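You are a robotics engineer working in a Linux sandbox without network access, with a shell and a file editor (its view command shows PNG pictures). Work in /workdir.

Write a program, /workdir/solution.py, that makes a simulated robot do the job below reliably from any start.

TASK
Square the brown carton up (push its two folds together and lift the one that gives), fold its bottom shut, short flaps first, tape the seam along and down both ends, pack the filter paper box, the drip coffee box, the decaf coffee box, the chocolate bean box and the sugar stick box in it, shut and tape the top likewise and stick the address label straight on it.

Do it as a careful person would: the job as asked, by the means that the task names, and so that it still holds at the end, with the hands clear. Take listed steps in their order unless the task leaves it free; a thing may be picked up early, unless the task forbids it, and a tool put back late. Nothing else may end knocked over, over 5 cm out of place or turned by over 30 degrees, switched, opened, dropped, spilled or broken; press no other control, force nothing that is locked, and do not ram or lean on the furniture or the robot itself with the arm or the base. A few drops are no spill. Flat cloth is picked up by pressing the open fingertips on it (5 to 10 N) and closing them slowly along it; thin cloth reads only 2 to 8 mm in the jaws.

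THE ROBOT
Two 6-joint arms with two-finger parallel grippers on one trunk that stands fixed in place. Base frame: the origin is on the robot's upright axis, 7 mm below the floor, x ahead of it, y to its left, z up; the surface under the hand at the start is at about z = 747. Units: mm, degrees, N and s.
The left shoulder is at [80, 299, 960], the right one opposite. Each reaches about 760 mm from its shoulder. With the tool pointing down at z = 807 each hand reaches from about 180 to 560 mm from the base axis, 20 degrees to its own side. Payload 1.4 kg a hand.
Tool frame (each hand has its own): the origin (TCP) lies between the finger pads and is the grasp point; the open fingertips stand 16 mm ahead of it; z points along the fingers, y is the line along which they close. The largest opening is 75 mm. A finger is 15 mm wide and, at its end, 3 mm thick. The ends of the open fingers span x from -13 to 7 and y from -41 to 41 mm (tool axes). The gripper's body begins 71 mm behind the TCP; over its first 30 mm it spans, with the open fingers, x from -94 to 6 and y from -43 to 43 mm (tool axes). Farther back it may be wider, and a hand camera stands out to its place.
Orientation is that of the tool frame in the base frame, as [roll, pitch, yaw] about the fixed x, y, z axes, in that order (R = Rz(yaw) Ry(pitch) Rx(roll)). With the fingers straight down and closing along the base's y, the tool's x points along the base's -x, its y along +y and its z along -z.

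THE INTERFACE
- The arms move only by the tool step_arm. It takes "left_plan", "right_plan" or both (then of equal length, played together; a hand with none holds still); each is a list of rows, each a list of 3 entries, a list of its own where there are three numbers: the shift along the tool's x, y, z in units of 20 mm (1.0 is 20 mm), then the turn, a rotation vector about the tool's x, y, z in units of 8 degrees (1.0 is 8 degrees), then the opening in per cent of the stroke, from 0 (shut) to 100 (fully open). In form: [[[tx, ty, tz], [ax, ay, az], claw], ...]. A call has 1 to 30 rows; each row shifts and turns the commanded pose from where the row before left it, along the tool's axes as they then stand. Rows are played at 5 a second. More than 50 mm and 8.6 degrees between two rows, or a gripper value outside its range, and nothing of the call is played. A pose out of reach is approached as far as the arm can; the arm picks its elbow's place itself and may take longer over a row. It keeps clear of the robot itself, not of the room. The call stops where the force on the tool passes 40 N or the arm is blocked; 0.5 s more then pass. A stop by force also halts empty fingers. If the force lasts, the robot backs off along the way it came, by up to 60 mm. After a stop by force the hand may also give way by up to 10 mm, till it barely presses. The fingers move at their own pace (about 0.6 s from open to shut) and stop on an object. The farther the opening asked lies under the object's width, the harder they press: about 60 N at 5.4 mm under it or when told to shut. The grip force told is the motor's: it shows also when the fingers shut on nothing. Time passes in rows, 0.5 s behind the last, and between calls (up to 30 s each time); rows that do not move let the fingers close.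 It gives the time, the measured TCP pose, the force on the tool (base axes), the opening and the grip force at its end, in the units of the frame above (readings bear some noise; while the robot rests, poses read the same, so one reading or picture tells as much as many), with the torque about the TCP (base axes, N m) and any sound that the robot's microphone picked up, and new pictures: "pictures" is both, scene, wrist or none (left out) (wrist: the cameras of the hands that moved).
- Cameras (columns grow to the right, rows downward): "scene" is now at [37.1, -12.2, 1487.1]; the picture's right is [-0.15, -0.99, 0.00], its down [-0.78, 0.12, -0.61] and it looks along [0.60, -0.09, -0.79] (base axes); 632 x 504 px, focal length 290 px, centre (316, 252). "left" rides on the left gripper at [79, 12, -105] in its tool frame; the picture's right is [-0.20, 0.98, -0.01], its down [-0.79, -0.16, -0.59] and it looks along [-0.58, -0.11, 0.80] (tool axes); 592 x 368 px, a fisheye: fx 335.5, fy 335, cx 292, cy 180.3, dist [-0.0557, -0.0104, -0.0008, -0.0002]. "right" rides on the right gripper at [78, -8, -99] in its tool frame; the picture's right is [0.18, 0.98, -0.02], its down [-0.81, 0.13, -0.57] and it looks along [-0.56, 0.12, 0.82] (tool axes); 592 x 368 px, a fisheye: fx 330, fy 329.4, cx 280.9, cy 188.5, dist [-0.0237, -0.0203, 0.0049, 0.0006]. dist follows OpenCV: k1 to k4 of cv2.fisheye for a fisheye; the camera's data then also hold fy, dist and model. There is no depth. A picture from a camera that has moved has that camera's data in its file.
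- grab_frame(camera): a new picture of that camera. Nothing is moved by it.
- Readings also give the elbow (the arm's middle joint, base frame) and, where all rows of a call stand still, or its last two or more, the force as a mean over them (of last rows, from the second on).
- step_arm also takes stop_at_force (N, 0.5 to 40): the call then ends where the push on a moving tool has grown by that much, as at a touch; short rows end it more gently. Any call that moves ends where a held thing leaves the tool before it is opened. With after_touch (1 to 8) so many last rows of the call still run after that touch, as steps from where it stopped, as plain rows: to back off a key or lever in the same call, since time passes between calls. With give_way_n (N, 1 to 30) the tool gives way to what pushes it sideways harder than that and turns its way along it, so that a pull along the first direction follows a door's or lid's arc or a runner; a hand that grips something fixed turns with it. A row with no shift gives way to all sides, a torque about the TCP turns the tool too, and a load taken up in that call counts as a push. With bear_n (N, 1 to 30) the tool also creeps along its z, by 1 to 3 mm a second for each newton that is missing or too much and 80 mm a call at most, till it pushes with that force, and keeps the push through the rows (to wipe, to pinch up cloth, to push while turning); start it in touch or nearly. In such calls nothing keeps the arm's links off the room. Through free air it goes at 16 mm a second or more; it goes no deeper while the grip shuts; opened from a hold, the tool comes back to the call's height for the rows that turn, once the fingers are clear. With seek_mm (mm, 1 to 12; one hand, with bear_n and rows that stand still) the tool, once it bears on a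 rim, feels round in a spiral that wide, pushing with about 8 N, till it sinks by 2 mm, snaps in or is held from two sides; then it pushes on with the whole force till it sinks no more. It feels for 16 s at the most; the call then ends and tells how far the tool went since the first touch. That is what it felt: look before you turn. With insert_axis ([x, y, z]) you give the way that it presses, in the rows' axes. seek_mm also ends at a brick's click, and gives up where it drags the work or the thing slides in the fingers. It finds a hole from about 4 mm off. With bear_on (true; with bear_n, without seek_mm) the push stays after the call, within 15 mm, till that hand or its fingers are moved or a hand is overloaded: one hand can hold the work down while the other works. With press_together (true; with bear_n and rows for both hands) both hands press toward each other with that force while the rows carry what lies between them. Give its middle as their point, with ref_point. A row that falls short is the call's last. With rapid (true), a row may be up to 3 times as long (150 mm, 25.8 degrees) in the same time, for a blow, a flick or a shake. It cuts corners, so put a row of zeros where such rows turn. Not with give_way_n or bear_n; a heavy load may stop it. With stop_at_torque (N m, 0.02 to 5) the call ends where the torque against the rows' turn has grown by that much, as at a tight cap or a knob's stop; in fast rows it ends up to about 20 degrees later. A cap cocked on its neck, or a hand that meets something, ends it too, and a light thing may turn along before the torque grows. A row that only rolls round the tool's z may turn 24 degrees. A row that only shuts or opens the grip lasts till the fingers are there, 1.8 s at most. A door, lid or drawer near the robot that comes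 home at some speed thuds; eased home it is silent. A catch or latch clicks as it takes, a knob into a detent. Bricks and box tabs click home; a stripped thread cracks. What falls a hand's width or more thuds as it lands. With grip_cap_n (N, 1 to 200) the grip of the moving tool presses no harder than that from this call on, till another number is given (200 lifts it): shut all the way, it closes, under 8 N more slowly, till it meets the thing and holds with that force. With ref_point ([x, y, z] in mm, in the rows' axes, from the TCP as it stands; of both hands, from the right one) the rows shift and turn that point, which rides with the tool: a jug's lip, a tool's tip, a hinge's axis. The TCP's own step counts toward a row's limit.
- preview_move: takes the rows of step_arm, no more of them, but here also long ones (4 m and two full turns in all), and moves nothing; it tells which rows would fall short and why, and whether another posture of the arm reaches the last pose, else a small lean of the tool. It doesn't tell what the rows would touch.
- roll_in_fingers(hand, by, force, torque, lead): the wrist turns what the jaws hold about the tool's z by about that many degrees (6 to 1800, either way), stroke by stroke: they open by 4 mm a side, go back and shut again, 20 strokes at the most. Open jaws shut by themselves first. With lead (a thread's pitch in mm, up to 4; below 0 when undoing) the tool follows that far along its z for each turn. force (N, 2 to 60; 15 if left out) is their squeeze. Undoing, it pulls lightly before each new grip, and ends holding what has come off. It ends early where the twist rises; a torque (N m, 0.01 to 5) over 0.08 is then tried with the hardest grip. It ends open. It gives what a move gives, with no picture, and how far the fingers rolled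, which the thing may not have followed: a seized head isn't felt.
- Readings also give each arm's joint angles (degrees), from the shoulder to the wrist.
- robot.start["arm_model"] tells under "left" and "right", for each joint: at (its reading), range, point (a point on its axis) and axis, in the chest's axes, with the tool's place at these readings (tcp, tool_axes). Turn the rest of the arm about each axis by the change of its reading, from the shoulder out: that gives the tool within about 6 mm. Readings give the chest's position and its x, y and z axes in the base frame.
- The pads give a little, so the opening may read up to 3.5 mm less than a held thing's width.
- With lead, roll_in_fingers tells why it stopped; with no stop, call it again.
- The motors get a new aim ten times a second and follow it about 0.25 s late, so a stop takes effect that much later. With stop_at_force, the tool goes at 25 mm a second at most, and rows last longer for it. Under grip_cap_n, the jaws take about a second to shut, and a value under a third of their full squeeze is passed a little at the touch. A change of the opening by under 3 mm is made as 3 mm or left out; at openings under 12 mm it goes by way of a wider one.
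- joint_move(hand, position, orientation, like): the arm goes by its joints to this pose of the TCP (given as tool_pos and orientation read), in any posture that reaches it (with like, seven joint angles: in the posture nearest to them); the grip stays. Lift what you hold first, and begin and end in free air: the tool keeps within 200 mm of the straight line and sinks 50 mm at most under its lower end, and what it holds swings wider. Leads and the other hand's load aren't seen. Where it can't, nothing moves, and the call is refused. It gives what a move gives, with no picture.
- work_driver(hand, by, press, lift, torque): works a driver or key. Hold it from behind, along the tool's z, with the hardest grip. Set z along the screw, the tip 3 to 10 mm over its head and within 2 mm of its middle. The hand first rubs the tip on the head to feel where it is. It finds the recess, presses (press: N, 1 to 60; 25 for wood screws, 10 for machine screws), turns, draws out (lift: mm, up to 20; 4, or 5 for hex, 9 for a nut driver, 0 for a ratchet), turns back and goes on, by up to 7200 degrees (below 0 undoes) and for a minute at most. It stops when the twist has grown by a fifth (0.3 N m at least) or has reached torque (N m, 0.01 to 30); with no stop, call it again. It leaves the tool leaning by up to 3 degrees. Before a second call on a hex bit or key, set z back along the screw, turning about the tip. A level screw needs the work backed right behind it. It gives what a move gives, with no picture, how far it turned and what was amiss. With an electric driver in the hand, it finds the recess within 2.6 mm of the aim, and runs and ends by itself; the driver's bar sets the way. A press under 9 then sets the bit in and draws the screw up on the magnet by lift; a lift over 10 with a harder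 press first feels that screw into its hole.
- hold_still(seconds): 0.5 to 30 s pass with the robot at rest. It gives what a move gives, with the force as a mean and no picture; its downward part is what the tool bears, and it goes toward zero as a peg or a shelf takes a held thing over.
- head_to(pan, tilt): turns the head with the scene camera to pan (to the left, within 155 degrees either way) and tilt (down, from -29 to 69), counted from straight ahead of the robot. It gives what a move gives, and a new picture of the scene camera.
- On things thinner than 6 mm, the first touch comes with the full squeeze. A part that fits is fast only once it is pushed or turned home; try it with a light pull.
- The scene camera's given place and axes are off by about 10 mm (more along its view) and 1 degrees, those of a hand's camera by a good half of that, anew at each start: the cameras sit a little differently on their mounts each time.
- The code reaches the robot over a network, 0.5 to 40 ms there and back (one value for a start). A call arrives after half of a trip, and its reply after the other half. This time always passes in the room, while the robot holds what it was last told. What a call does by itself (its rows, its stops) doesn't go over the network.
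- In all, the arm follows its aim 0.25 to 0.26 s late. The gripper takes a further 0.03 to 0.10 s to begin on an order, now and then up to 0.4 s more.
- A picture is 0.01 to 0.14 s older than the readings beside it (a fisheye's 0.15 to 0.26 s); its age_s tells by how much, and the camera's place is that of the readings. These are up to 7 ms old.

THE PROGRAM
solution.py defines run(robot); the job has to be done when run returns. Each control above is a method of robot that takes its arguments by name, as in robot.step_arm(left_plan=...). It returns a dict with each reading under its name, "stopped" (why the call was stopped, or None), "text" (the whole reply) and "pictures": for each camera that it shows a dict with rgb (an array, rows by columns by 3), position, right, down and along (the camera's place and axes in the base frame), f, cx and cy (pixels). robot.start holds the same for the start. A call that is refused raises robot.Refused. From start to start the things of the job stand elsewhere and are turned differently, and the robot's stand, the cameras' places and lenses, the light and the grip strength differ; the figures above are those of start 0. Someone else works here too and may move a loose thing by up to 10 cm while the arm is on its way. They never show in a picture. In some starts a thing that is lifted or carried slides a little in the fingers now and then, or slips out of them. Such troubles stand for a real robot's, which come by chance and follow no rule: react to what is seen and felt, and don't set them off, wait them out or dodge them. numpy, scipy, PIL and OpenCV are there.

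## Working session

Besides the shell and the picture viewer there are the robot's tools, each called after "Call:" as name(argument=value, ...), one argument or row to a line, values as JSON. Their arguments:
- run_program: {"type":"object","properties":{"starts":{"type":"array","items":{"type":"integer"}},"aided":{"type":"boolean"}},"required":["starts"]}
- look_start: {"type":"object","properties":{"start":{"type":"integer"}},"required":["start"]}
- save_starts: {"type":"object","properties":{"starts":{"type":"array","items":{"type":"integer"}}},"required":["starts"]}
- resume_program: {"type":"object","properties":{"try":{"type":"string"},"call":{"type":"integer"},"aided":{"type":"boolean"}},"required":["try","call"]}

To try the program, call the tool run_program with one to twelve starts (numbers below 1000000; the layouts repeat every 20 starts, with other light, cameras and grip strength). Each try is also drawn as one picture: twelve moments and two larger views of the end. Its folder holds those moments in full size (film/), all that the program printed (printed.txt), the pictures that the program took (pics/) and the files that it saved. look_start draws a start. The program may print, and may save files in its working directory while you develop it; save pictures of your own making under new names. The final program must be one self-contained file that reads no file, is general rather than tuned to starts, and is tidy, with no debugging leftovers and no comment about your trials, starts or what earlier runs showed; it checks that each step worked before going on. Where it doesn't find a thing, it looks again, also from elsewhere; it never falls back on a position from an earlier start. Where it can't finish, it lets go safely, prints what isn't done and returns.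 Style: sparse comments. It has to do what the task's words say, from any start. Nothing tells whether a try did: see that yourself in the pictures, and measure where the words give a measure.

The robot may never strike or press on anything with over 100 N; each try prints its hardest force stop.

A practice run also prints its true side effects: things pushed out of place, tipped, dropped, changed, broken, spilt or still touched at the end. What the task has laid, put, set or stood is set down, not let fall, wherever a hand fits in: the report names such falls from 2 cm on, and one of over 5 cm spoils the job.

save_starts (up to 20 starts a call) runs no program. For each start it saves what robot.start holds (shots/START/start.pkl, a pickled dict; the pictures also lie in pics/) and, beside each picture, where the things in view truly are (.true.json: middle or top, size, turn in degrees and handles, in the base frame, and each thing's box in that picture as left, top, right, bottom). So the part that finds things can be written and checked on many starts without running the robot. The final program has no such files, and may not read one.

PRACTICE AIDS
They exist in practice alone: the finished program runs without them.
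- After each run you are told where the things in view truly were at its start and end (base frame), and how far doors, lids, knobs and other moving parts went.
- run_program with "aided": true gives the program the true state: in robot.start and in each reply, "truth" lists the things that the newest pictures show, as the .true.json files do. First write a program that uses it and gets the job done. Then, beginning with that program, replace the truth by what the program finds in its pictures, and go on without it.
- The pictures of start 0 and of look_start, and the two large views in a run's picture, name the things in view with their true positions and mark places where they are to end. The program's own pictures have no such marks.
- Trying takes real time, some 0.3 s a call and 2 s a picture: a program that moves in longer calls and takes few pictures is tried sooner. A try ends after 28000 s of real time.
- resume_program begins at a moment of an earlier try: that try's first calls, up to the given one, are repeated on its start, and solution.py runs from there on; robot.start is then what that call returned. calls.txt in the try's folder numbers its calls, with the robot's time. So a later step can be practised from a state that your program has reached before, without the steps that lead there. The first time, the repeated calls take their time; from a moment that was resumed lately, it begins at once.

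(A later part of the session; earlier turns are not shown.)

```bash
cd /workdir && cat src/tape.py src/boxes.py
```

```text
GUN_GRIPS = {"right": pose((-47, -18, 0), ry(-15) @ DOWN), "left": pose((-74, -18, 0), ry(-7))}
STEADY = 14.0
MEETING = pose((350, -20, 1170), rz(-3) @ ry(15) @ rx(82))


def hold_gun(cell, hand, grip):
    cell.gun_grip = grip
    cell.hold(hand, "gun", moved(inv(grip), GUN_BALLS), GUN_WEIGHT, apply(inv(grip), GUN_MIDDLE))


def grip_gun(cell, hand):
    cell.settle(hand)
    cell.grip(hand, 0, grip_cap_n=200)
    if not 17 < cell.opening(hand) < 27:
        cell.grip(hand, 45)
        raise Trouble("the %s hand missed the tape gun's handle" % hand)


def pick_gun(cell):
    G = see_gun(cell)
    cell.travel("right", raised(G @ GUN_GRIPS["right"], 70), 45, dwell=1)
    found = find_gun_in(cell, cell.look("right"), G)
    confirm(cell, "tape gun", G, alike(G, found))
    note('  gun hover', found is not None and (inv(G) @ found)[:2, 3].round())
    T = (found if alike(G, found) else G) @ GUN_GRIPS["right"]
    cell.move({"right": [raised(T, 45), T]}, speed=60)
    grip_gun(cell, "right")
    hold_gun(cell, "right", GUN_GRIPS["right"])
    del cell.blocks["gun"]
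    cell.go("right", raised(T, 100), speed=60)


def pass_gun(cell, giver, taker):
    cell.travel(giver, MEETING @ cell.gun_grip, speed=120)
    cell.settle(giver)
    cell.travel(taker, MEETING @ GUN_GRIPS[taker] @ pose((0, 0, -75)), 45)
    G = see_held_gun(cell, giver)
    cell.go(taker, G @ GUN_GRIPS[taker] @ pose((0, 0, -45)), speed=100)
    cell.go(taker, G @ GUN_GRIPS[taker], speed=40)
    grip_gun(cell, taker)
    cell.hold(giver)
    hold_gun(cell, taker, GUN_GRIPS[taker])
    cell.move({h: cell.aim(h) for h in HANDS}, dwell=1)
    cell.grip(giver, 45)
    cell.go(giver, pose(-70 * side(giver) * G[:3, 2]) @ cell.aim(giver), speed=60)
    hold_gun(cell, taker, inv(see_held_gun(cell, taker)) @ cell.at(taker))
    cell.rest(giver)


def return_gun(cell):
    T = cell.gun_home @ cell.gun_grip
    cell.travel("right", raised(T, 90), speed=120)
    cell.go("right", raised(T, 12), speed=60)
    cell.settle("right")
    cell.move({"right": [T, Goal(T, push=-5 * UP, at=cell.arms["right"].load[1])]}, speed=30, dwell=2)
    cell.hold("right")
    cell.go("right", T)
    cell.grip("right", 45)
    cell.blocks["gun"] = gun_blocks(cell.gun_home)
    cell.go("right", raised(T, 70), speed=80)


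class Roller:
    """Leads the tape gun's roller over the carton; s runs along the seam from its middle, z up from the lid."""

    def __init__(self, cell, grip):
        self.cell, self.grip, self.seam = cell, grip, cell.carton.rim @ pose((0, 0, 0), rz(-90))
        self.nose = apply(inv(grip), ROLLER)
        self.drag, self.found = np.zeros(3), np.zeros(3)

    def tool(self, s, z, lean):
        return self.seam @ pose((s, 0, z), ry(lean) @ axes((0, 1, 0), x=-UP)) @ pose(-ROLLER) @ self.grip

    def goal(self, s, z, lean, push):
        return Goal(self.tool(s, z, lean), push=self.seam[:3, :3] @ push, at=self.nose)

    def lead(self, s, z, lean, press=(0, 0, 0), within=4):
        """Presses as asked, wherever the board proves to be; the other ways it adds pull till the roller is there."""
        free, T = np.equal(press, 0), self.tool(s, z, lean)
        self.drag[self.drag * press < 0], self.found[free] = 0, 0
        J = jacobian("left", solve_arm("left", T)[0])
        J = self.seam[:3, :3].T @ (J[:3] + np.cross(J[3:].T, T[:3, :3] @ self.nose / 1000).T)
        give = (1000 * J / np.degrees(STIFFNESS) @ J.T)[np.ix_(free, free)]
        for _ in range(6):
            aim, self.drag = vec(s, 0, z) + self.found, np.clip(self.drag, -2 - 2 * free, 2 + 2 * free)
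            self.cell.move({"left": self.goal(aim[0], aim[2], lean, press + self.drag)}, speed=40, dwell=1)
            error = aim - apply(inv(self.seam) @ self.cell.at("left"), self.nose)
            note('>', round(s), round(z), *-error.round().astype(int), 'd', *self.drag.round(1), 'f', round(self.found.sum()), 'p', round(np.sum(press), 1), 'r', self.cell.heard.count('rip'))
            self.found[~free] -= error[~free]
            if np.abs(self.found).max() > 24:
                break
            if np.abs(error[free]).max() >= within:
                self.drag[free] += np.clip(0.7 * np.linalg.solve(give, error[free]), -1.2, 1.2)
            elif np.abs(error[~free]).sum() < 3:
                return
        if np.abs(error).max() > within + 8 or np.abs(self.found).max() > 24:
            raise Trouble("the tape gun's roller has lost its way on the carton")

    def lay(self, stops, toward, forces, rips):
        """Rolls along these stops, harder each time till the tape has been heard to run."""
        rips += self.cell.heard.count("rip")
        for force in forces:
            for stop in stops:
                self.lead(*stop, force * vec(*toward), 7 if abs(stop[0]) > 80 else 10)
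            if self.cell.heard.count("rip") >= rips:
                return
        raise Trouble("the tape does not take on the carton")


def steadying_hold(cell, roller, least):
    """The gun's lean at the last wall, and where the right fingertips can bear on the lid across the left arm."""
    end, balls, options = LONG / 2 + ROLLER_RADIUS, np.vstack([hand_balls(22), moved(inv(roller.grip), GUN_BALLS)]), []
    for lean in range(60, 101, 5):
        goals = [roller.goal(end + ds, z, lean, (f, 0, 0))
                 for ds, z, f in ((-21, 14, 0), (5, 14, 0), (0, -14, -5), (3, -48, -5))]
        value = min(ease("left", g.T, balls, cell.solids("carton", "gun")) for g in goals)
        if value > 8:
            real = [arm_balls("left", solve_arm("left", g.T)[0], balls[24:], whole=True) for g in goals]
            told = [cell.told_balls("left", g) for g in goals]
            options.append((lean, 3 * value, Solids([], np.vstack(real)), Solids([], np.vstack(told))))
    if not options:
        return None
    rim, fist = cell.carton.rim, hand_balls(0)
    lid = Solids([Block(raised(rim, -50), (WIDE, LONG, 100))])

    def plan(v):
        return options[min(int(v[0]), len(options) - 1)], rim @ tip((v[1], v[2], 0), slant(*v[3:]))

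    def score(v):
        (_, value, real, told), T = plan(v)
        q, margin = solve_arm("right", T)
        if margin < 0:
            return margin - 100
        return min(value, 10 * margin, 10 * lid.room(moved(T, fist[16:])),
                   real.room(arm_balls("right", q, fist, whole=True)) + 15,
                   *(told.room(cell.told_balls("right", Goal(T, push=-f * UP))) for f in (0, STEADY)))

    value, v = search(score, (0, -60, -80, -40, 0, -180), (len(options), 60, 90, 140, 70, 180), 50, 1500)
    note('steady', round(value), plan(v)[0][0], v)
    return (plan(v)[0][0], plan(v)[1]) if value > least else None


def hold_lid(cell, y, z, width, force=0):
    return Goal(cell.carton.rim @ tip((0, y, z), axes(rx(50) @ -UP, x=(0, -1, 0))), width, -force * UP)


def start_tape(cell, roller):
    """Lays the tape up the first wall and onto the lid, while the right hand holds the flaps shut."""
    end, top = LONG / 2 + ROLLER_RADIUS, ROLLER_RADIUS
    cell.travel("left", roller.tool(-end - 35, -48, 5), speed=120)
    cell.travel("right", hold_lid(cell, -40, 70, 70).T, 70)
    confirm_carton(cell)
    cell.move({"right": [hold_lid(cell, -40, *a) for a in ((40, 70), (25, 60, 8), (15, 50, 11), (3, 40, 18))]},
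              speed=30, dwell=3)
    show(cell, 'held')
    cell.carton.flaps[cell.carton.turns // 2] = 90
    set_carton(cell, cell.carton)
    cell.heard.clear()
    try:
        roller.lead(-end - 8, -48, 5)
        roller.lay([(-end, z, 5) for z in (-48, -30, -14)], (1, 0, 0), (4.5, 6.5, 8), 2)
        landing = -98 + 0.6 * roller.found[0]
        roller.lead(-end - 2, -5, 8, within=10)
        roller.lead(-end - 1, top + 8, 12, within=6)
        roller.lead(landing + 10, top + 8, 16, within=14)
        roller.lay([(s, top, 16) for s in (landing, -72, -50)], -UP, (7.5, 10, 12), 2)
    except Trouble:
        z = apply(inv(roller.seam) @ cell.aim("left"), roller.nose)[2]
        cell.move({"left": [cell.aim("left"), roller.tool(-end - 30, z + 20, 10), roller.tool(-end - 100, z + 60, 10)]}, speed=60)
        raise
    finally:
        cell.move({"right": [hold_lid(cell, y, z, 40) for y, z in ((-40, 3), (-50, 15), (-110, 45))]}, speed=50)
    cell.rest("right")


def run_tape(cell):
    roller, end, top = Roller(cell, cell.gun_grip), LONG / 2 + ROLLER_RADIUS, ROLLER_RADIUS
    hold = steadying_hold(cell, roller, 28)
    if hold is None:
        raise Trouble("the arms cannot tape the carton where it stands")
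    lean, steady = hold
    start_tape(cell, roller)
    roller.lay([(s, top, angle) for s, angle in ((-45, 20), (-15, 26), (20, 32))], -UP, (7.5, 10, 12), 2)
    roller.lay([(s, top, 36) for s in (30, 65, 92)], -UP, (7.5, 10, 12), 2)
    roller.lead(92, top + 8, 40, within=10)
    roller.lead(100, top + 8, lean, within=8)
    cell.travel("right", raised(steady, 20), 0, speed=120)
    cell.move({"right": [steady, Goal(steady, push=-STEADY * UP)]}, speed=30, dwell=2)
    roller.lead(end + 7, top + 4, lean, within=6)
    roller.lead(end + 7, -12, lean, within=5)
    roller.lay([(end, z, lean) for z in (-14, -32, -50)], (-1, 0, 0), (4.5, 6.5, 8), 2)
    note(len(cell.heard)); show(cell, 'wall')
    roller.lead(end + 6, -45, lean, within=8)
    cell.move({"right": [steady, raised(steady, 20)]}, speed=50)
    cell.rest("right")
    cell.move({"left": [roller.tool(end + 30, -40, 45), roller.tool(end + 60, -35, 10), roller.tool(end + 110, 0, 10)]},
              speed=60)


# Across, along and above the table, in the carton: one at its left end, two side by side at its right, two on top.
SLOTS = dict(zip(BOXES, ((0, 53, 7), (-15, -55, 7), (17, -55, 7), (0, 45, 35), (14, -50, 47))))
SQUEEZE = dict(zip(BOXES, (11, 20, 20, 20, 20)))
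WEIGHTS = dict(zip(BOXES, (0.5, 2, 2, 1.5, 1.2)))


def box_grip(size, along, pitch, flip=0):
    return pose((0, 0, 0), rz(180 * (flip > 0))) @ pose((along, 0, max(21 - size[2] / 2, size[2] / 2 - 13)), ry(-pitch) @ DOWN)


def packed_block(carton, name):
    x, y, z = SLOTS[name]
    return Block(carton.place @ pose((-48 if name == "drip coffee box" else x, y, z + BOXES[name][2] / 2), rz(90)), BOXES[name])


def way_in(carton, name, roll, side_mid, shift, lean_mid, lean_top):
    """Poses of a box from above the carton down to its slot."""
    (x, y, z), size = SLOTS[name], BOXES[name]
    z += size[2] / 2 + size[1] / 2 * abs(math.sin(math.radians(roll)))
    top = HIGH + FLAP + 28 + size[2] / 2
    marks, keys = (z + 15, (z + top) / 2, top), np.transpose([(x, y, roll), (side_mid, y + shift, lean_mid), (0, y + shift, lean_top)])
    steps = [[np.interp(h, marks, key) for key in keys] + [h] for h in np.r_[np.linspace(top, z + 15, 7), z]]
    return [carton.place @ pose((x, y, h), ry(-lean) @ rz(-90)) for x, y, lean, h in steps]


def packing_plan(cell, carton, name, reach=lambda along, pitch: np.inf):
    size, balls = BOXES[name], hand_balls(BOXES[name][1] + 4)
    packed = [packed_block(carton, n) for n in list(BOXES)[:list(BOXES).index(name)]]
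    solids, shaft = Solids(carton.shaft() + packed + cell.blocks["table"]), Solids(carton.shaft())
    corners = Block(np.eye(4), size).balls(200)

    def score(v):
        value, grip = reach(*v[:2]), box_grip(size, *v[:2])
        for B, slack, mouth in zip(way_in(carton, name, *v[2:])[::-1], (6, 6, 4, 2, 0, 0, 0, 0), (9, 9, 6, 3, 0, -3, -3, 0)):
            if value > -40:
                value = min(value, ease("left", B @ grip, balls, solids) + slack, shaft.room(moved(B, corners)) + mouth)
        return value - abs(v[2]) / 8 - abs(v[0]) * WEIGHTS[name] / 30

    x, end = SLOTS[name][0], size[0] / 2 - 11
    seeds = [(along, pitch, 0, x / 2, -SLOTS[name][1] / 7, 0, 10) for along, pitch in ((10, 42), (-25, 15), (end, -6))]
    value, v = search(score, (-end, -25, -16, -30, -15, -15, -15), (end, 48, 16, 30, 15, 15, 30), 14, 100, seeds)
    return value, v[:2], way_in(carton, name, *v[2:])


def canted(B, roll):
    """A box tipped on one long edge, as it is held when the hand leans to the side."""
    return B @ pose((0, 0, 30 * abs(math.sin(math.radians(roll)))), rx(roll))


def grasp_ease(cell, hand, name, more=()):
    """A measure of how well the hand gets at this box when it lies at B."""
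    size, solids = cell.blocks[name][0].size, Solids(cell.solids(name, "table").blocks + list(more))
    balls = hand_balls(size[1] + 18)

    def measure(B, along, pitch, flip, roll=0):
        T = canted(B, roll) @ box_grip(size, along, pitch, flip)
        value = ease(hand, T, balls, solids)
        return (value if value < -100 else min(value, ease(hand, raised(T, 50), balls, solids))) - abs(roll) / 4

    return measure


GRASPS = (-26, -25, -1, -12), (26, 48, 1, 12)


def best_grasp(measure, B):
    return search(lambda v: measure(B, *v), *GRASPS, 12, 80)


def take_box(cell, hand, name, along, pitch, flip, roll=0):
    B, size = cell.blocks[name][0].T, cell.blocks[name][0].size
    grip = box_grip(size, along, pitch, flip)
    cell.travel(hand, raised(canted(B, roll) @ grip, 50), size[1] + 20)
    cell.settle(hand)
    confirm_box(cell, hand, name)
    T = cell.taken_at = canted(B, roll) @ grip
    cell.move({hand: [raised(T, 35), raised(T, 2)]}, speed=50)
    cell.dry_width = size[1]
    cell.grip(hand, 0, grip_cap_n=SQUEEZE[name])
    if abs(cell.opening(hand) - size[1]) > 5:
        let_go(cell, hand, size[1] + 20)
        raise Trouble("the %s hand missed the %s" % (hand, name))
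    del cell.blocks[name]
    cell.hold(hand, name, Block(inv(grip), size).balls(), WEIGHTS[name], inv(grip)[:3, 3])
    cell.go(hand, raised(T, 50), speed=60)
    bstate(cell, name, cell.at(hand) @ inv(grip), hand)


def let_go(cell, hand, width):
    cell.hold(hand)
    cell.grip(hand, width)
    cell.go(hand, raised(cell.aim(hand), 50), speed=80)


def shift_box(cell, name, zone):
    """Sets a box down clear of the zone, where the left hand can take it as packing needs."""
    B, size, plans = cell.blocks[name][0].T, cell.blocks[name][0].size, []
    carton = Carton(spot(cell, *BENCH), 3)
    grasp, later = packing_plan(cell, carton, name)[1], grasp_ease(cell, "left", name, [carton.block])
    others, zone = cell.solids(name, "table"), Solids(zone)

    def place(v):
        return raised(spot(cell, *v[-3:]), size[2] / 2)

    def fit(v):
        outline = Block(place(v), size).balls(25)
        return min(others.room(outline) - 15, zone.room(outline) + 8, cell.inland(outline).min() - 5, later(place(v), *grasp, 0))

    spots = [(x, y, yaw) for x in range(240, 640, 50) for y in range(280, 640, 50) for yaw in range(-100, 101, 25)]
    spots = sorted(spots, key=fit)[-40:]
    for hand in HANDS:
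        measure = grasp_ease(cell, hand, name)

        def score(v):
            value = measure(B, *v[:4])
            return value if value < -100 else min(value + 6, measure(place(v), *v[:2], *v[4:6]), fit(v))

        value, first = best_grasp(measure, B)
        if value > -3:
            seeds = [np.r_[first, flip, 0, s] for s in spots for flip in (-1, 1)]
            plans.append(search(score, GRASPS[0] + (-1, -8, 200, 150, -130), GRASPS[1] + (1, 8, 660, 640, 130), 14, 0, seeds) + (hand,))
    value, v, hand = max(plans, key=lambda plan: plan[0], default=(-1, None, None))
    if value < 3:
        return False
    note('shift', name, hand, round(value), v.round())
    take_box(cell, hand, name, *v[:4])
    T = canted(place(v), v[5]) @ box_grip(size, *v[:2], v[4])
    cell.travel(hand, raised(T, 50), speed=150)
    cell.go(hand, T, speed=40, dwell=1)
    let_go(cell, hand, size[1] + 18)
    cell.blocks[name] = [Block(place(v), size)]
    bstate(cell, name, place(v))
    return True


def pushed(block, point, normal, length):
    """Where a box slides to when a smooth finger pushes square onto its side at this point."""
    B, spread = block.T, np.sum(block.size[:2] ** 2) / 4.5
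    finger, step = apply(B, point), -length / 8 * B[:3, :3] @ normal
    for i in range(8):
        n = B[:3, :3] @ normal
        lever = np.cross(finger + i * step - B[:3, 3], n)[2]
        turn = step @ n / (spread + lever ** 2)
        B = pose(B[:3, 3] + turn * spread * n, rz(math.degrees(turn * lever)) @ B[:3, :3])
        yield B


def fetch_box(cell, name):
    """Hooks a box that is out of reach, or hemmed in, and draws it to a better place."""
    block, fist = cell.blocks[name][0], hand_balls(0)
    outline, own = Block(np.eye(4), block.size).balls(25), Solids([block])
    solids, others = cell.solids(name), cell.solids(name, "table")
    tight, bearing = min(10, others.room(moved(block.T, outline)) - 2), math.degrees(math.atan2(*(block.T[:3, 3] - foot("left"))[1::-1]))

    def worth(B):
        way = B[:2, 3] - foot("left")[:2]
        far, reach = np.linalg.norm(way), min(545 + 140 * abs(unit(way) @ B[:2, 0]), 665)
        return -max(far - reach, 260 - far, 0) - max(far - 640, 0) + 2 * min(others.room(moved(B, outline)) - 25, 0)

    def stroke(v):
        face, R = rz(90 * int(v[0])), rz(bearing) @ slant(*v[2:])
        point = face @ (np.abs(face.T @ block.size) * (0.5, 0.6 * (v[0] % 1 - 0.5), 0.5))
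        touch = tip(apply(block.T, point) - 12 * R[:, 2] / R[2, 2], R)
        return [pose(s * block.T[:3, :3] @ face[:, 0]) @ touch for s in (24, 4 - v[1])], list(pushed(block, point, face[:, 0], v[1]))

    def score(v):
        (first, last), places = stroke(v)
        clear = min([0, own.room(moved(first, fist)) - 4]
                    + [ease("left", raised(T, z), fist, solids) - 2 for T in (first, last) for z in (0, 30)])
        if clear < -90:
            return 10 * clear
        clear = min([clear, cell.inland(moved(places[-1], outline)).min() - 10] + [others.room(moved(B, outline)) - tight for B in places])
        return 10 * clear + worth(places[-1]) - v[1] / 10 - v[3] / 20 - max(gap(block.T, places[-1])[1] - 25, 0)

    seeds = list(itertools.product(np.arange(0.25, 4, 0.5), [30], (-20, 0, 20), (20, 45, 58), (-90, 90)))
    value, v = search(score, (0, 5, -50, 5, -125), (3.999, 60, 50, 66, 125), samples=200, seeds=seeds)
    (first, last), places = stroke(v)
    note('fetch', name, round(worth(block.T)), round(value), v.round(1), places[-1][:2, 3].round(), round(heading(places[-1])))
    if value < worth(block.T) + 3:
        return False
    cell.travel("left", raised(first, 30), 0)
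    cell.settle("left")
    confirm_box(cell, "left", name)
    back = blend(last, first, 12 / (20 + v[1]))
    cell.move({"left": [first, Goal(last, push=WEIGHTS[name] * unit(last[:3, 3] - first[:3, 3]) / 2), back, raised(back, 35)]}, speed=40)
    cell.blocks[name] = [Block(places[-1], block.size)]
    bstate(cell, name, places[-1])
    return True


def clear_boxes(cell, zone, urgent=None):
    """Moves the boxes out of the zone, and those that the standing carton would put out of reach."""
    standing = [Carton(spot(cell, *BENCH), 3).block]

    def in_the_way(name, zone):
        return Solids(zone).room(cell.blocks[name][0].balls(25)) < -8

    def awkward(name):
        return best_grasp(grasp_ease(cell, "left", name, standing), cell.blocks[name][0].T)[0] < 3

    for _ in range(16):
        see_boxes(cell)
        waiting = sorted((n for n in BOXES if in_the_way(n, zone) or awkward(n)), key=lambda n: cell.blocks[n][0].T[0, 3])
        stuck = [n for n in waiting if not urgent or in_the_way(n, urgent)]
        if not any(shift_box(cell, n, zone) for n in waiting) and not any(fetch_box(cell, n) for n in stuck):
            break
    note('left', [(n[:5], in_the_way(n, zone)) for n in waiting])


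def backstop(cell, y, beside):
    """The right fist against the carton's near wall, clear of the left hand at these poses, and the pose before it."""
    fist, solids, body = hand_balls(0), cell.solids("carton"), Solids([cell.carton.block])

    def poses(v):
        return [cell.carton.place @ tip((-WIDE / 2 - off, y, 60), slant(*v)) for off in (3, 28)]

    def score(v):
        apart = [cell.apart({"left": Goal(L), "right": Goal(poses(v)[0])}) for L in beside]
        return min(10 * body.room(moved(poses(v)[0], fist[8:])), *apart, *(ease("right", T, fist, solids) for T in poses(v)))

    value, v = search(score, (10, 40, -180), (70, 85, 180), 25, 60)
    note('stop', round(value), v)
    return poses(v)


def shove_box(cell, name):
    """Pushes a packed box against the near wall, to make room beside it, while the other hand keeps the carton from sliding."""
    carton, (x, y, z), size = cell.carton, SLOTS[name], BOXES[name]
    fist, solids = hand_balls(0), Solids(carton.shaft())
    first, last = x + size[1] / 2 + 13, size[1] + BOARD + 3 - WIDE / 2

    def way(v):
        marks = (first, z + size[2] + 14, 3), (first, z + 18, 3), (last, z + 14, -v[1]), (last + 12, z + size[2] + 14, -v[1] / 2)
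        return [carton.place @ tip((a, y + v[2], h), ry(-lean) @ rz(-90) @ ry(-v[0]) @ DOWN) for a, h, lean in marks]

    value, v = search(lambda v: min([12] + [ease("left", T, fist, solids) for T in way(v)]) - abs(v[2]) / 2 - abs(v[1] - 10) / 4,
                      (0, 0, -5), (50, 14, 15), 11.5, 60)
    note('shove', round(value), v)
    over, down, home, back = way(v)
    stop, before = backstop(cell, y, (over, home))
    cell.travel("right", before, 0)
    cell.go("right", stop, speed=40)
    cell.move({"left": [Goal(over, 0)] * 3 + [down, home, Goal(home, push=-2 * carton.place[:3, 0]), back]}, speed=40)
    show(cell, 'shoved')
    cell.go("right", before, speed=60)
    cell.rest("right")


def pack_box(cell, name):
    best = packing_plan(cell, cell.carton, name)[0]
    for _ in range(3):
        see_boxes(cell)
        B, measure = cell.blocks[name][0].T, grasp_ease(cell, "left", name)
        value, grasp, way = packing_plan(cell, cell.carton, name, lambda *g: 2 + max(measure(B, *g, flip) for flip in (-1, 1)))
        note('pack', name, round(best), grasp, round(value))
        if value > min(best - 2.5, 7) or not (shift_box(cell, name, []) or fetch_box(cell, name)):
            break
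    take_box(cell, "left", name, *grasp, max((-1, 1), key=lambda flip: measure(B, *grasp, flip)))
    way = [B @ box_grip(BOXES[name], *grasp) for B in way]
    cell.travel("left", way[0], speed=150)
    cell.settle("left")
    confirm_carton(cell)
    cell.move({"left": way[1:]}, speed=50, dwell=1)
    show(cell, 'in', 'left')
    if cell.at("left")[2, 3] > way[-1][2, 3] + 12:
        cell.move({"left": way[-2::-1]}, speed=70)
        raise Trouble("the %s does not go down into its place" % name)
    cell.hold("left")
    cell.packed.append(name)
    cell.grip("left", BOXES[name][1] + 8)
    if name == "drip coffee box":
        cell.move({"left": way[-2:-5:-1]}, speed=70)
        bstate(cell, name, cell.carton.place)
        shove_box(cell, name)
        way = way[:-2]
    cell.move({"left": way[-2::-1]}, speed=70)
    bstate(cell, name, cell.carton.place)
```

Call:
run_program(
  starts=[2,4,12,15],
  aided=true,
)

```text
start 2: the program ran to its end; ended at 780 s after 467 calls; force stops 0; side effects: none; picture: runs/074_start2/film.png
truly, at the start (base frame, mm): brown carton middle [474.0, 69.0, 732.0], turned -86.0 degrees; filter paper box middle [576.0, 374.0, 744.0], turned -96.0 degrees; brown carton inside top [429.0, 66.0, 809.0], turned -86.0 degrees; drip coffee box middle [398.0, 393.0, 750.0], turned 10.0 degrees; decaf coffee box middle [638.0, 207.0, 750.0], turned 67.0 degrees; chocolate bean box middle [309.0, 209.0, 747.0], turned 112.0 degrees; sugar stick box middle [455.0, 257.0, 745.0], turned 112.0 degrees; address label middle [472.0, -417.0, 805.0], turned -86.0 degrees; brown carton back bottom flap middle [394.0, -86.0, 741.0], turned to 0.0 degrees (shut 90.0, open 0.0); brown carton left bottom flap middle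 [387.0, 98.0, 739.0], turned to 0.0 degrees (shut 90.0, open 0.0); brown carton front bottom flap middle [385.0, 63.0, 732.0], turned to 0.0 degrees (shut 90.0, open 0.0); brown carton left wall middle [471.0, 104.0, 739.0], turned to 2.0 degrees (shut 90.0, open 0.0); brown carton back wall middle [483.0, -81.0, 741.0], turned to 178.0 degrees (shut 90.0, open 0.0); brown carton left top flap middle [556.0, 109.0, 739.0], turned to 0.0 degrees (shut 90.0, open 0.0); brown carton front top flap middle [562.0, 74.0, 732.0], turned to 0.0 degrees (shut 90.0, open 0.0); brown carton back top flap middle [571.0, -76.0, 741.0], turned to 0.0 degrees (shut 90.0, open 0.0)
truly, at the end (base frame, mm): filter paper box middle [588.0, 431.0, 744.0], turned -99.0 degrees; decaf coffee box middle [642.0, 541.0, 750.0], turned 1.0 degrees; sugar stick box middle [489.0, 481.0, 745.0], turned 130.0 degrees; address label middle [472.0, -417.0, 805.0], turned -86.0 degrees; label feeder middle [504.0, -415.0, 768.0], turned -86.0 degrees; roast sample tin middle [489.0, -756.0, 761.0], turned -86.0 degrees
truly, parts that move: brown carton back bottom flap turns from 90 (shut) to 0 (open) degrees: 0 at the start, -1.4 to 75.6 on the way, 35.5 at the end; brown carton left bottom flap turns from 90 (shut) to 0 (open) degrees: 0 at the start, 0 to 166.7 on the way, 98.7 at the end; brown carton front bottom flap turns from 90 (shut) to 0 (open) degrees: 0 at the start, -2.9 to 49.8 on the way, 27.1 at the end; brown carton left wall turns from 90 (shut) to 0 (open) degrees: 2 at the start, 2 to 135 on the way, 87.5 at the end; brown carton back wall turns from 90 (shut) to 0 (open) degrees: 178 at the start, 45 to 178 on the way, 92.5 at the end; brown carton left top flap turns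 from 90 (shut) to 0 (open) degrees: 0 at the start, 0 to 0 on the way, 0 at the end; brown carton front top flap turns from 90 (shut) to 0 (open) degrees: 0 at the start, -11.9 to 5.7 on the way, 1.3 at the end; brown carton back top flap turns from 90 (shut) to 0 (open) degrees: 0 at the start, -0.8 to 14.3 on the way, 0.6 at the end
Trouble: the carton is not where it was.
Trouble: the long flaps do not fold.
Trouble: the long flaps do not fold.
Trouble: the long flaps do not fold.

start 4: the program ran to its end; ended at 1267 s after 642 calls; force stops 0; side effects: none; picture: runs/074_start4/film.png
truly, at the start (base frame, mm): brown carton middle [341.0, 190.0, 732.0], turned -76.0 degrees; filter paper box middle [581.0, 535.0, 745.0], turned -145.0 degrees; brown carton inside top [297.0, 180.0, 809.0], turned -76.0 degrees; drip coffee box middle [589.0, 383.0, 751.0], turned 47.0 degrees; decaf coffee box middle [331.0, 420.0, 751.0], turned 13.0 degrees; chocolate bean box middle [456.0, 446.0, 748.0], turned -18.0 degrees; sugar stick box middle [461.0, 378.0, 746.0], turned 176.0 degrees; address label middle [306.0, -327.0, 806.0], turned -80.0 degrees; brown carton back bottom flap middle [291.0, 23.0, 742.0], turned to 0.0 degrees (shut 90.0, open 0.0); brown carton back wall middle [377.0, 45.0, 742.0], turned to 178.0 degrees (shut 90.0, open 0.0); brown carton front bottom flap middle [254.0, 169.0, 732.0], turned to 0.0 degrees (shut 90.0, open 0.0); brown carton back top flap middle [463.0, 66.0, 742.0], turned to 0.0 degrees (shut 90.0, open 0.0); brown carton left bottom flap middle [250.0, 204.0, 739.0], turned to 0.0 degrees (shut 90.0, open 0.0); brown carton left wall middle [332.0, 224.0, 739.0], turned to 2.0 degrees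 (shut 90.0, open 0.0); red tape gun middle [466.0, -151.0, 760.0], turned -11.0 degrees; brown carton front top flap middle [427.0, 212.0, 732.0], turned to 0.0 degrees (shut 90.0, open 0.0)
truly, at the end (base frame, mm): brown carton middle [544.0, 121.0, 783.0], turned -90.0 degrees; decaf coffee box middle [333.0, 495.0, 751.0], turned -24.0 degrees; sugar stick box middle [440.0, 630.0, 746.0], turned 154.0 degrees; address label middle [306.0, -327.0, 806.0], turned -80.0 degrees; label feeder middle [338.0, -322.0, 768.0], turned -80.0 degrees; roast sample tin middle [417.0, -635.0, 762.0], turned -89.0 degrees; brown carton left top flap middle [467.0, 234.0, 868.0], turned to 1.5 degrees (shut 90.0, open 0.0); roast sample tin middle [418.0, -710.0, 762.0], turned -89.0 degrees; riser knob middle [507.0, -629.0, 740.0], turned -89.0 degrees; brown carton left wall middle [467.0, 235.0, 783.0], turned to 92.1 degrees (shut 90.0, open 0.0); brown carton back top flap middle [391.0, 126.0, 872.0], turned to 1.0 degrees (shut 90.0, open 0.0); roast sample tin middle [419.0, -785.0, 762.0], turned -89.0 degrees
truly, parts that move: brown carton back bottom flap turns from 90 (shut) to 0 (open) degrees: 0 at the start, 0 to 90.8 on the way, 90.3 at the end; brown carton back wall turns from 90 (shut) to 0 (open) degrees: 178 at the start, 45 to 178 on the way, 87.9 at the end; brown carton front bottom flap turns from 90 (shut) to 0 (open) degrees: 0 at the start, -3.1 to 90.8 on the way, 90.3 at the end; brown carton back top flap turns from 90 (shut) to 0 (open) degrees: 0 at the start, 0 to 5.4 on the way, 1 at the end; brown carton left bottom flap turns from 90 (shut) to 0 (open) degrees: 0 at the start, 0 to 167.1 on the way, 90 at the end; brown carton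 left wall turns from 90 (shut) to 0 (open) degrees: 2 at the start, 2 to 110.9 on the way, 92.1 at the end; brown carton front top flap turns from 90 (shut) to 0 (open) degrees: 0 at the start, -3 to 2 on the way, -1 at the end; brown carton left top flap turns from 90 (shut) to 0 (open) degrees: 0 at the start, 0 to 3 on the way, 1.5 at the end
Trouble: stopped in row 6 (right hand): the arm was blocked; the commanded pose is now the measured one.
Trouble: stopped in row 5 (right hand): the arm was blocked (hand on something outside); the commanded pose is now the measured one.
Trouble: the long flaps do not fold.
Trouble: the decaf coffee box does not go down into its place.
Trouble: the decaf coffee box is not where it was.
Trouble: the decaf coffee box does not go down into its place.
Trouble: the decaf coffee box does not go down into its place.

start 12: the program ran to its end; ended at 1761 s after 910 calls; force stops 0; side effects: none; picture: runs/074_start12/film.png
truly, at the start (base frame, mm): brown carton middle [280.0, 79.0, 743.0], turned -79.0 degrees; filter paper box middle [360.0, 432.0, 756.0], turned 28.0 degrees; brown carton inside top [236.0, 70.0, 820.0], turned -79.0 degrees; drip coffee box middle [377.0, 313.0, 762.0], turned -94.0 degrees; decaf coffee box middle [479.0, 166.0, 762.0], turned 111.0 degrees; chocolate bean box middle [286.0, 245.0, 759.0], turned -6.0 degrees; sugar stick box middle [581.0, 259.0, 757.0], turned -60.0 degrees; address label middle [305.0, -480.0, 817.0], turned -111.0 degrees; brown carton back wall middle [310.0, -68.0, 753.0], turned to 178.0 degrees (shut 90.0, open 0.0); brown carton back bottom flap middle [223.0, -86.0, 753.0], turned to 0.0 degrees (shut 90.0, open 0.0); brown carton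 back top flap middle [397.0, -51.0, 753.0], turned to 0.0 degrees (shut 90.0, open 0.0); brown carton front bottom flap middle [193.0, 61.0, 743.0], turned to 0.0 degrees (shut 90.0, open 0.0); brown carton left top flap middle [356.0, 130.0, 750.0], turned to 0.0 degrees (shut 90.0, open 0.0); brown carton left wall middle [273.0, 113.0, 750.0], turned to 2.0 degrees (shut 90.0, open 0.0); brown carton left bottom flap middle [190.0, 96.0, 750.0], turned to 0.0 degrees (shut 90.0, open 0.0); brown carton front top flap middle [367.0, 96.0, 743.0], turned to 0.0 degrees (shut 90.0, open 0.0)
truly, at the end (base frame, mm): address label middle [437.0, 140.0, 847.0], turned -93.0 degrees; label feeder middle [336.0, -492.0, 779.0], turned -111.0 degrees; red tape gun middle [382.0, -294.0, 771.0], turned -13.0 degrees; roast sample tin middle [292.0, -781.0, 773.0], turned -94.0 degrees; riser knob middle [382.0, -783.0, 751.0], turned -94.0 degrees; roast sample tin middle [287.0, -856.0, 773.0], turned -94.0 degrees
truly, parts that move: brown carton back wall turns from 90 (shut) to 0 (open) degrees: 178 at the start, 45 to 178 on the way, 87.7 at the end; brown carton back bottom flap turns from 90 (shut) to 0 (open) degrees: 0 at the start, -1.4 to 90.8 on the way, 90 at the end; brown carton back top flap turns from 90 (shut) to 0 (open) degrees: 0 at the start, 0 to 90.3 on the way, 90.3 at the end; brown carton front bottom flap turns from 90 (shut) to 0 (open) degrees: 0 at the start, -3.3 to 90.8 on the way, 90 at the end; brown carton left top flap turns from 90 (shut) to 0 (open) degrees: 0 at the start, 0 to 110.5 on the way, 90 at the end; brown carton left wall turns from 90 (shut) to 0 (open) degrees: 2 at the start, 2 to 135 on the way, 92.3 at the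 end; brown carton left bottom flap turns from 90 (shut) to 0 (open) degrees: 0 at the start, 0 to 167 on the way, 90 at the end; brown carton front top flap turns from 90 (shut) to 0 (open) degrees: 0 at the start, -8.9 to 90.3 on the way, 90.2 at the end
Trouble: the chocolate bean box is not where it was.
Trouble: the decaf coffee box is nowhere to be seen.
Trouble: the long flaps do not fold.
Trouble: an arm fell short of its goal.
Trouble: an arm fell short of its goal.
Trouble: an arm fell short of its goal.

start 15: the program ran to its end; ended at 675 s after 322 calls; force stops 0; side effects: none; picture: runs/074_start15/film.png
truly, at the start (base frame, mm): brown carton middle [404.0, 87.0, 743.0], turned -77.0 degrees; filter paper box middle [512.0, 452.0, 755.0], turned -61.0 degrees; brown carton inside top [360.0, 77.0, 819.0], turned -77.0 degrees; drip coffee box middle [732.0, 356.0, 761.0], turned -79.0 degrees; decaf coffee box middle [548.0, 263.0, 761.0], turned 20.0 degrees; chocolate bean box middle [644.0, 258.0, 758.0], turned 92.0 degrees; sugar stick box middle [351.0, 238.0, 756.0], turned 174.0 degrees; address label middle [441.0, -405.0, 816.0], turned -101.0 degrees; brown carton back bottom flap middle [351.0, -79.0, 752.0], turned to 0.0 degrees (shut 90.0, open 0.0); brown carton front bottom flap middle [317.0, 67.0, 743.0], turned to 0.0 degrees (shut 90.0, open 0.0); brown carton left bottom flap middle [313.0, 102.0, 749.0], turned to 0.0 degrees (shut 90.0, open 0.0); brown carton back wall middle [438.0, -59.0, 752.0], turned to 178.0 degrees (shut 90.0, open 0.0); brown carton left wall middle [396.0, 121.0, 749.0], turned to 2.0 degrees (shut 90.0, open 0.0); brown carton left top flap middle [479.0, 140.0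, 749.0], turned to 0.0 degrees (shut 90.0, open 0.0); brown carton back top flap middle [524.0, -39.0, 752.0], turned to 0.0 degrees (shut 90.0, open 0.0); brown carton front top flap middle [490.0, 107.0, 743.0], turned to 0.0 degrees (shut 90.0, open 0.0)
truly, at the end (base frame, mm): filter paper box middle [512.0, 452.0, 755.0], turned -61.0 degrees; drip coffee box middle [670.0, 392.0, 761.0], turned 35.0 degrees; address label middle [441.0, -405.0, 816.0], turned -101.0 degrees; label feeder middle [474.0, -411.0, 778.0], turned -101.0 degrees; roast sample tin middle [452.0, -718.0, 772.0], turned -90.0 degrees; roast sample tin middle [453.0, -793.0, 772.0], turned -90.0 degrees
truly, parts that move: brown carton back bottom flap turns from 90 (shut) to 0 (open) degrees: 0 at the start, -1.5 to 80.3 on the way, 37.9 at the end; brown carton front bottom flap turns from 90 (shut) to 0 (open) degrees: 0 at the start, -3.7 to 57.5 on the way, 31.9 at the end; brown carton left bottom flap turns from 90 (shut) to 0 (open) degrees: 0 at the start, 0 to 166.5 on the way, 99 at the end; brown carton back wall turns from 90 (shut) to 0 (open) degrees: 178 at the start, 45 to 178 on the way, 92.6 at the end; brown carton left wall turns from 90 (shut) to 0 (open) degrees: 2 at the start, 2 to 135 on the way, 87.4 at the end; brown carton left top flap turns from 90 (shut) to 0 (open) degrees: 0 at the start, 0 to 0 on the way, -0 at the end; brown carton back top flap turns from 90 (shut) to 0 (open) degrees: 0 at the start, 0 to 9.3 on the way, 0.7 at the end; brown carton front top flap turns from 90 (shut) to 0 (open) degrees: 0 at the start, -2.8 to 1.4 on the way, 0.8 at the end
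Trouble: the decaf coffee box is not where it was.
Trouble: the long flaps do not fold.
Trouble: the carton is not where it was.
Trouble: the carton is not where it was.
Trouble: the left hand cannot get at the carton's end.
```

```bash
cd /workdir && cat > lf <<'E'
#!/bin/bash
T=1 W=${W:-160} ./lg "$@" | sed -E 's/ t=[0-9]+//; s/ o[0-9]+//g; s/ lbf.*//; s/ t90//; s/ bw=(9[0-3]|8[7-9])//; s/ F\[[^]]*\]//g'
E
chmod +x lf; ./lf 074 2 3 4 | head -34 | tail -31; ./lf 074 15 4 4 | grep -A14 -m1 '>a10'
```

```text
carton@180 1 [460 110] 6 off [-1 -5] 1 shear -9 [4 9] err [2 11] -1
STEP 4 fold the bottom call 182 t 322 07:12 cpu 51
carton@183 1 [460 109] 5 off [0 -1] -1 shear -8 [4 9] err [2 11] -2
short l[440 203 952] e[4 3 1] r[482 10 955] e[8 -8 4] C[391 87 857] y-80 bw=84
carton@196 1 [465 104] 8 off [5 -6] 2 shear -6 [27 9] err [3 8] -1
short l[435 197 868] e[-3 -4 1] r[478 2 866] e[-7 -4 -2] C[391 92 857] y-81 fbf=-3
carton@209 1 [470 100] 8 off [5 -4] 1 shear 0 [90 6] err [2 -2] -1
carton@210 1 [471 100] 8 off [0 0] 0 shear 0 [90 6] err [2 -2] -1
moved l[428 236 893] e[-5 -5 -1] r[477 -14 897] e[1 -1 3] C[382 101 857] y-82
carton@225 1 [461 110] 7 off [1 -6] 2 shear 0 [90 6] err [3 1] 0
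TROUBLE the carton is not where it was fold_bottom:1673 confirm_carton:1264 confirm:1248
carton@233 1 [457 110] 9 off [-5 1] 2 shear 0 [90 8] err [2 0] 0
>a10 x[0 0] lag[3 -1] l[525 133 976] e[0 0 -2] r[371 94 974] e[-4 1 -1] C[377 102 857] y-80 bbf=12 fbf=10
>a20 x[0.1 -0.3] lag[5 0] l[516 132 973] e[1 1 -3] r[377 95 967] e[-8 1 -6] C[379 102 857] y-79 bbf=18 fbf=14
>a32 x[0.5 -0.5] lag[4 7] l[513 132 971] e[8 2 0] r[384 95 957] e[-11 -1 -11] C[381 103 857] y-79 bbf=21 fbf=23
>a45 x[0.6 0] lag[4 14] l[510 131 968] e[16 3 4] r[393 97 952] e[-13 0 -8] C[383 104 857] y-79 bbf=27 fbf=32
>a45 x[0.8 1.2] lag[3 -2] l[498 129 958] e[3 1 -6] r[394 98 952] e[-12 1 -8] C[383 104 857] y-79 bbf=47 fbf=33
>a60 x[0.9 0.8] lag[1 -16] l[472 129 942] e[-13 2 -11] r[407 102 945] e[-9 3 -4] C[390 107 857] y-79 bbf=76 fbf=48 ft
>a75 x[0.7 -1] lag[8 -14] l[469 130 927] e[-10 4 -12] r[417 102 942] e[-5 2 7] C[401 106 857] y-80 bbf=38 fbf=49 ftf
>a75 x[1.3 -1] lag[8 -14] l[469 130 927] e[-9 4 -12] r[418 102 942] e[-5 2 7] C[402 106 857] y-80 bbf=38 fbf=49 ftf=
>a75 x[1.9 -1] lag[7 -14] l[470 130 927] e[-9 4 -12] r[418 102 942] e[-5 2 7] C[402 106 857] y-80 bbf=38 fbf=49 ftf=
>a75 x[2.4 -1] lag[7 -14] l[470 130 927] e[-9 4 -12] r[418 102 942] e[-5 2 6] C[402 106 857] y-80 bbf=38 fbf=49 ftf=
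>a75 x[3 -1] lag[7 -14] l[470 130 927] e[-9 4 -12] r[418 102 941] e[-5 2 6] C[402 106 857] y-80 bbf=38 fbf=49 ftf=-4
long l[482 133 925] e[6 7 2] r[426 105 939] e[0 4 20] C[412 108 856] y-80 bbf=38 btf=14 fbf=50
TROUBLE the long flaps do not fold fold_bottom:1677 press_long_flaps:1657
carton@271 2 [583 137] 1 off [129 7] -7 shear 0 [0 0] err [126 3] -2
moved l[429 239 859] e[-3 -3 -4] r[457 -16 866] e[1 -1 3] C[336 106 857] y-84 bbf=31
carton@286 3 [433 115] 6 off [-27 3] 1 shear 0 [0 11] err [173 18] 0
moved l[433 241 825] e[-2 -1 0] r[459 -15 829] e[0 0 5] C[364 109 857] y-84
carton@300 3 [463 116] 5 off [3 0] 0 shear 0 [0 9] err [175 18] -1
>a10 x[0 0] lag[8 13] l[544 135 908] e[12 2 4] r[369 105 895] e[-9 1 -2] C[386 120 857] y-83 bbf=48 fbf=27
>a10 x[0 0] lag[3 -2] l[537 127 985] e[-2 -2 -3] r[384 90 982] e[-4 2 -2] C[390 95 867] y-80 bbf=12 fbf=9
>a20 x[0.1 -0.4] lag[4 0] l[530 127 983] e[1 -1 -4] r[390 92 975] e[-7 2 -7] C[393 96 867] y-79 bbf=18 fbf=14
>a32 x[0.3 -0.7] lag[2 7] l[527 127 981] e[9 1 -1] r[400 94 967] e[-9 2 -10] C[394 97 867] y-79 bbf=21 fbf=24
>a45 x[0.4 -0.2] lag[2 11] l[522 126 976] e[14 1 2] r[409 97 963] e[-11 3 -7] C[397 98 867] y-79 bbf=31 fbf=33
>a45 x[0.4 0.7] lag[2 3] l[516 125 972] e[8 0 -3] r[409 97 963] e[-11 3 -7] C[397 98 867] y-79 bbf=40 fbf=33
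>a60 x[0.4 0.9] lag[0 -6] l[498 124 957] e[-1 1 -6] r[420 99 954] e[-10 4 -5] C[399 99 867] y-79 bbf=67 fbf=53 ftf=-3
>a75 x[0.2 0.1] lag[5 -16] l[483 124 935] e[-9 2 -15] r[431 101 950] e[-5 5 4] C[410 100 867] y-80 bbf=80 btf=6 fbf=5
long l[488 125 934] e[-1 3 1] r[435 103 948] e[-4 7 19] C[415 101 867] y-80 bbf=80 btf=9 fbf=58
TROUBLE the long flaps do not fold fold_bottom:1677 press_long_flaps:1657
carton@265 1 [555 123] 1 off [86 3] -8 shear 0 [90 43] err [1 -2] -3
moved l[430 239 904] e[-3 -2 -2] r[476 -13 903] e[0 0 -1] C[385 105 868] y-82 bbf=38 fbf=32
carton@279 1 [462 116] 8 off [2 1] 3 shear 0 [90 70] err [3 3] 0
TROUBLE the carton is not where it was fold_bottom:1673 confirm_carton:1264 confirm:1248
carton@286 1 [404 206] -14 off [-45 97] -22 shear 0 [90 70] err [-3 2] -2
moved l[425 235 904] e[-5 -4 -3] r[479 -13 907] e[2 0 2] C[389 94 867] y-80 bbf=38 fbf=32
```

```bash
cd /workdir && ./lf 074 12 1 | grep -E "STEP|TROUBLE|!call|tight" | cut -c1-140; ./lf 074 12 8 8 | sed -E 's/ [fb]bf=9[01]//g' | head -5; T=1 W=250 ./lg 074 12 8 8 | sed -E 's/ t=[0-9]+//; s/ o[0-9]+//g; s/ .bf=[0-9]+//g; s/ t90//; s/ bw=[0-9]+//; s/ F\[[^]]*\]//g; s/ [lr]\[[^]]*\]//g' | grep -A22 -m1 '^sole'
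```

```text
STEP 1 make room call 55 t 71 07:08 cpu 11
TROUBLE the chocolate is not where it was make_room:2303 clear_boxes:2097 shift_box:2018
STEP 2 square the carton call 142 t 241 07:11 cpu 51
TROUBLE the decaf is nowhere to be seen square_carton:2311 make_room:2307 clear_boxes:2094 see_boxes:1324
STEP 3 turn its bottom up call 194 t 339 07:13 cpu 69
STEP 4 fold the bottom call 212 t 377 07:13 cpu 74
TROUBLE the long flaps do not fold fold_bottom:1677 press_long_flaps:1657
STEP 5 tape the bottom call 362 t 684 07:18 cpu 98
 !call 460 heard: snap
STEP 6 turn it top up call 490 t 933 07:23 cpu 114
 !call 511 left hand out of reach, : row 1 (row 1: the arm would meet the robot's body; short by 6.0 mm and 1.0 degrees)
TROUBLE an arm fell short of its goal turn_top_up:2320 roll_carton:1422 move_carton:1401 settle:401
 !call 514 left hand out of reach, : row 1 (row 1: the arm would meet the robot's body; short by 7.0 mm and 1.0 degrees)
TROUBLE an arm fell short of its goal free_hands:2344 go:383 move:380 play:2432
 !call 526 left hand out of reach, : row 5 (row 5: the arm would meet the robot's body; short by 8.0 mm and 2.0 degrees)
TROUBLE an arm fell short of its goal turn_top_up:2320 roll_carton:1422 move_carton:1402 together:1351
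STEP 7 pack the boxes call 551 t 1074 07:26 cpu 135
STEP 8 fold the top call 671 t 1310 07:30 cpu 171
STEP 9 tape the top call 746 t 1449 07:32 cpu 178
 !call 830 heard: snap
STEP 10 stick the label on call 860 t 1669 07:37 cpu 190
STEP 11 END call 909
STEP 8 fold the top call 671 t 1310 07:30 cpu 171
carton@672 3 [469 132] -2 off [0 0] 0 shear 0 [6 8] err [3 6] -1
moved l[432 240 836] e[-3 -2 0] r[455 -13 836] e[-3 1 1] C[534 119 794] y-84 rbf=90 
carton@687 3 [461 113] 5 off [1 -2] 0 shear 0 [6 8] err [2 6] -1
short l[444 182 840] e[-7 3 -8] r[460 43 844] e[-3 -2 -4] C[538 118 794] y-84 ltf=110 rbf=90 rtf=105 
sole 20 [-1.5 0]
sole e[-6 4 -15] e[-2 0 -1] C[537 118 794] y-84 ltf=101 rtf=106 
>a10 x[0] lag[2] e[-8 3 -16] e[-2 -1 0] C[537 118 794] y-84 btf=9 ltf=102 rtf=106 
>a20 x[0] lag[4] e[-8 3 -16] e[-4 -1 1] C[538 118 794] y-85 btf=15 ltf=102 rtf=106 
>a32 x[0.2] lag[3] e[-8 3 -16] e[-3 0 1] C[539 118 794] y-85 btf=28 ltf=102 rtf=106 
>a42 x[0.3] lag[1] e[-8 3 -16] e[-2 0 0] C[539 118 794] y-85 btf=41 ltf=102 rtf=106 
>a50 x[0.2] lag[4] e[-8 3 -16] e[-5 1 2] C[539 118 794] y-85 btf=46 ltf=102 rtf=106 
near50 e[-8 3 -16] e[-5 1 2] C[539 118 794] y-85 btf=46 ltf=102 rtf=106 
out e[-2 -4 -1] e[-2 1 4] C[544 118 794] y-85 btf=43 ltf=88 rtf=84 
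near e[1 -2 4] e[-1 -1 1] C[550 118 794] y-86 btf=90 ltf=90 rtf=90 
>a10 x[0] lag[5] e[5 0 2] e[-1 -1 1] C[550 118 794] y-86 btf=90 ftf=14 ltf=90 rtf=90 
>a20 x[0.3] lag[4] e[4 1 1] e[-1 -1 1] C[550 118 794] y-85 btf=90 ftf=21 ltf=90 rtf=90 
>a32 x[0.6] lag[7] e[6 2 2] e[-1 -1 1] C[547 120 794] y-84 btf=90 ftf=28 ltf=90 rtf=90 
>a45 x[1] lag[-10] e[-5 2 -9] e[-1 -1 1] C[547 120 794] y-84 btf=90 ftf=58 rtf=90 
>a60 x[-0.2] lag[-13] e[-12 2 -8] e[-1 -1 1] C[547 120 794] y-84 btf=90 ftf=73 rtf=90 
>a75 x[-1] lag[-9] e[-8 2 -8] e[-1 -1 1] C[547 120 794] y-84 btf=90 ftf=84 rtf=90 
long e[1 1 0] e[2 1 3] C[547 120 794] y-84 btf=90 ftf=90 rtf=90 
```

```bash
cd /workdir && python3 vw.py 074_start12 from=800 | tail -12; ./lf 074 4 0 | grep -B3 -A1 -E "blocked" | cut -c1-170 | head -14; ./lf 074 4 7 | head -20
```

```text
837r 838 847l 848 861 862 868r 869 875 876 877r 878 887r 888 892r 893 896r 897 906r 907 908 909
left []
square 14 [-138 0 10 0 -31 15 41 0]
open l[375 337 746] e[0 -4 1] r[415 -34 765] e[-3 0 -7] C[393 221 738] y-84 t3 bw=178 
 !call 115 stopped in row 6 (right hand): the arm was blocked; the commanded pose is now the measured
TROUBLE stopped in row 6 (right hand): the arm was blocked square_carton:2312 square_up:1530 span_after:1524 together:1351
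left []
--
left []
square 14 [-135 0 10 1 -35 15 48 0]
open l[381 347 747] e[-2 -5 3] r[414 -25 766] e[-3 -1 -6] C[399 230 738] y-85 t3 bw=178 
 !call 146 stopped in row 5 (right hand): the arm was blocked (hand on something outside); the comman
TROUBLE stopped in row 5 (right hand): the arm was blocked (hand on something outside) square_carton:2312 square_up:1530 span_after:1524 together:1351
left []
STEP 7 pack the boxes call 488 t 944 07:23 cpu 107
carton@489 3 [464 131] -1 off [0 -1] 0 shear 0 [7 6] err [2 5] 0
pack filter 7 [39 29.7] -55
shift filter left 30 [-22 23 0 5 1 0 340 430 -100]
 hover 0.0 0.62
 filte [2 -2 -1] 1
 filte [-2 -1 1] 1
pack filter 7 [39 -8.6] 7
 hover 0.0 0.95
 filte [1 -2 1] -3 tilt 1 
in l[461 144 765] e[-2 -1 1] C[539 127 783] y-91 bbf=90 fbf=90
 filte [0 54 24] 87 tilt 2 
carton@526 3 [465 131] -1 off [0 0] 0 shear 0 [7 6] err [3 6] 0
pack drip 9 [15 41.1] 9
 hover 0.06 0.9
 drip [3 -2 0] 3 tilt 1 
in l[449 61 771] e[1 -1 6] C[539 127 783] y-91 bbf=90 fbf=90
 drip [-15 -59 31] -89 tilt 3 
shove 3 [27.7 7.8 0]
stop 32 [13.6 57.1 -25.3]
```

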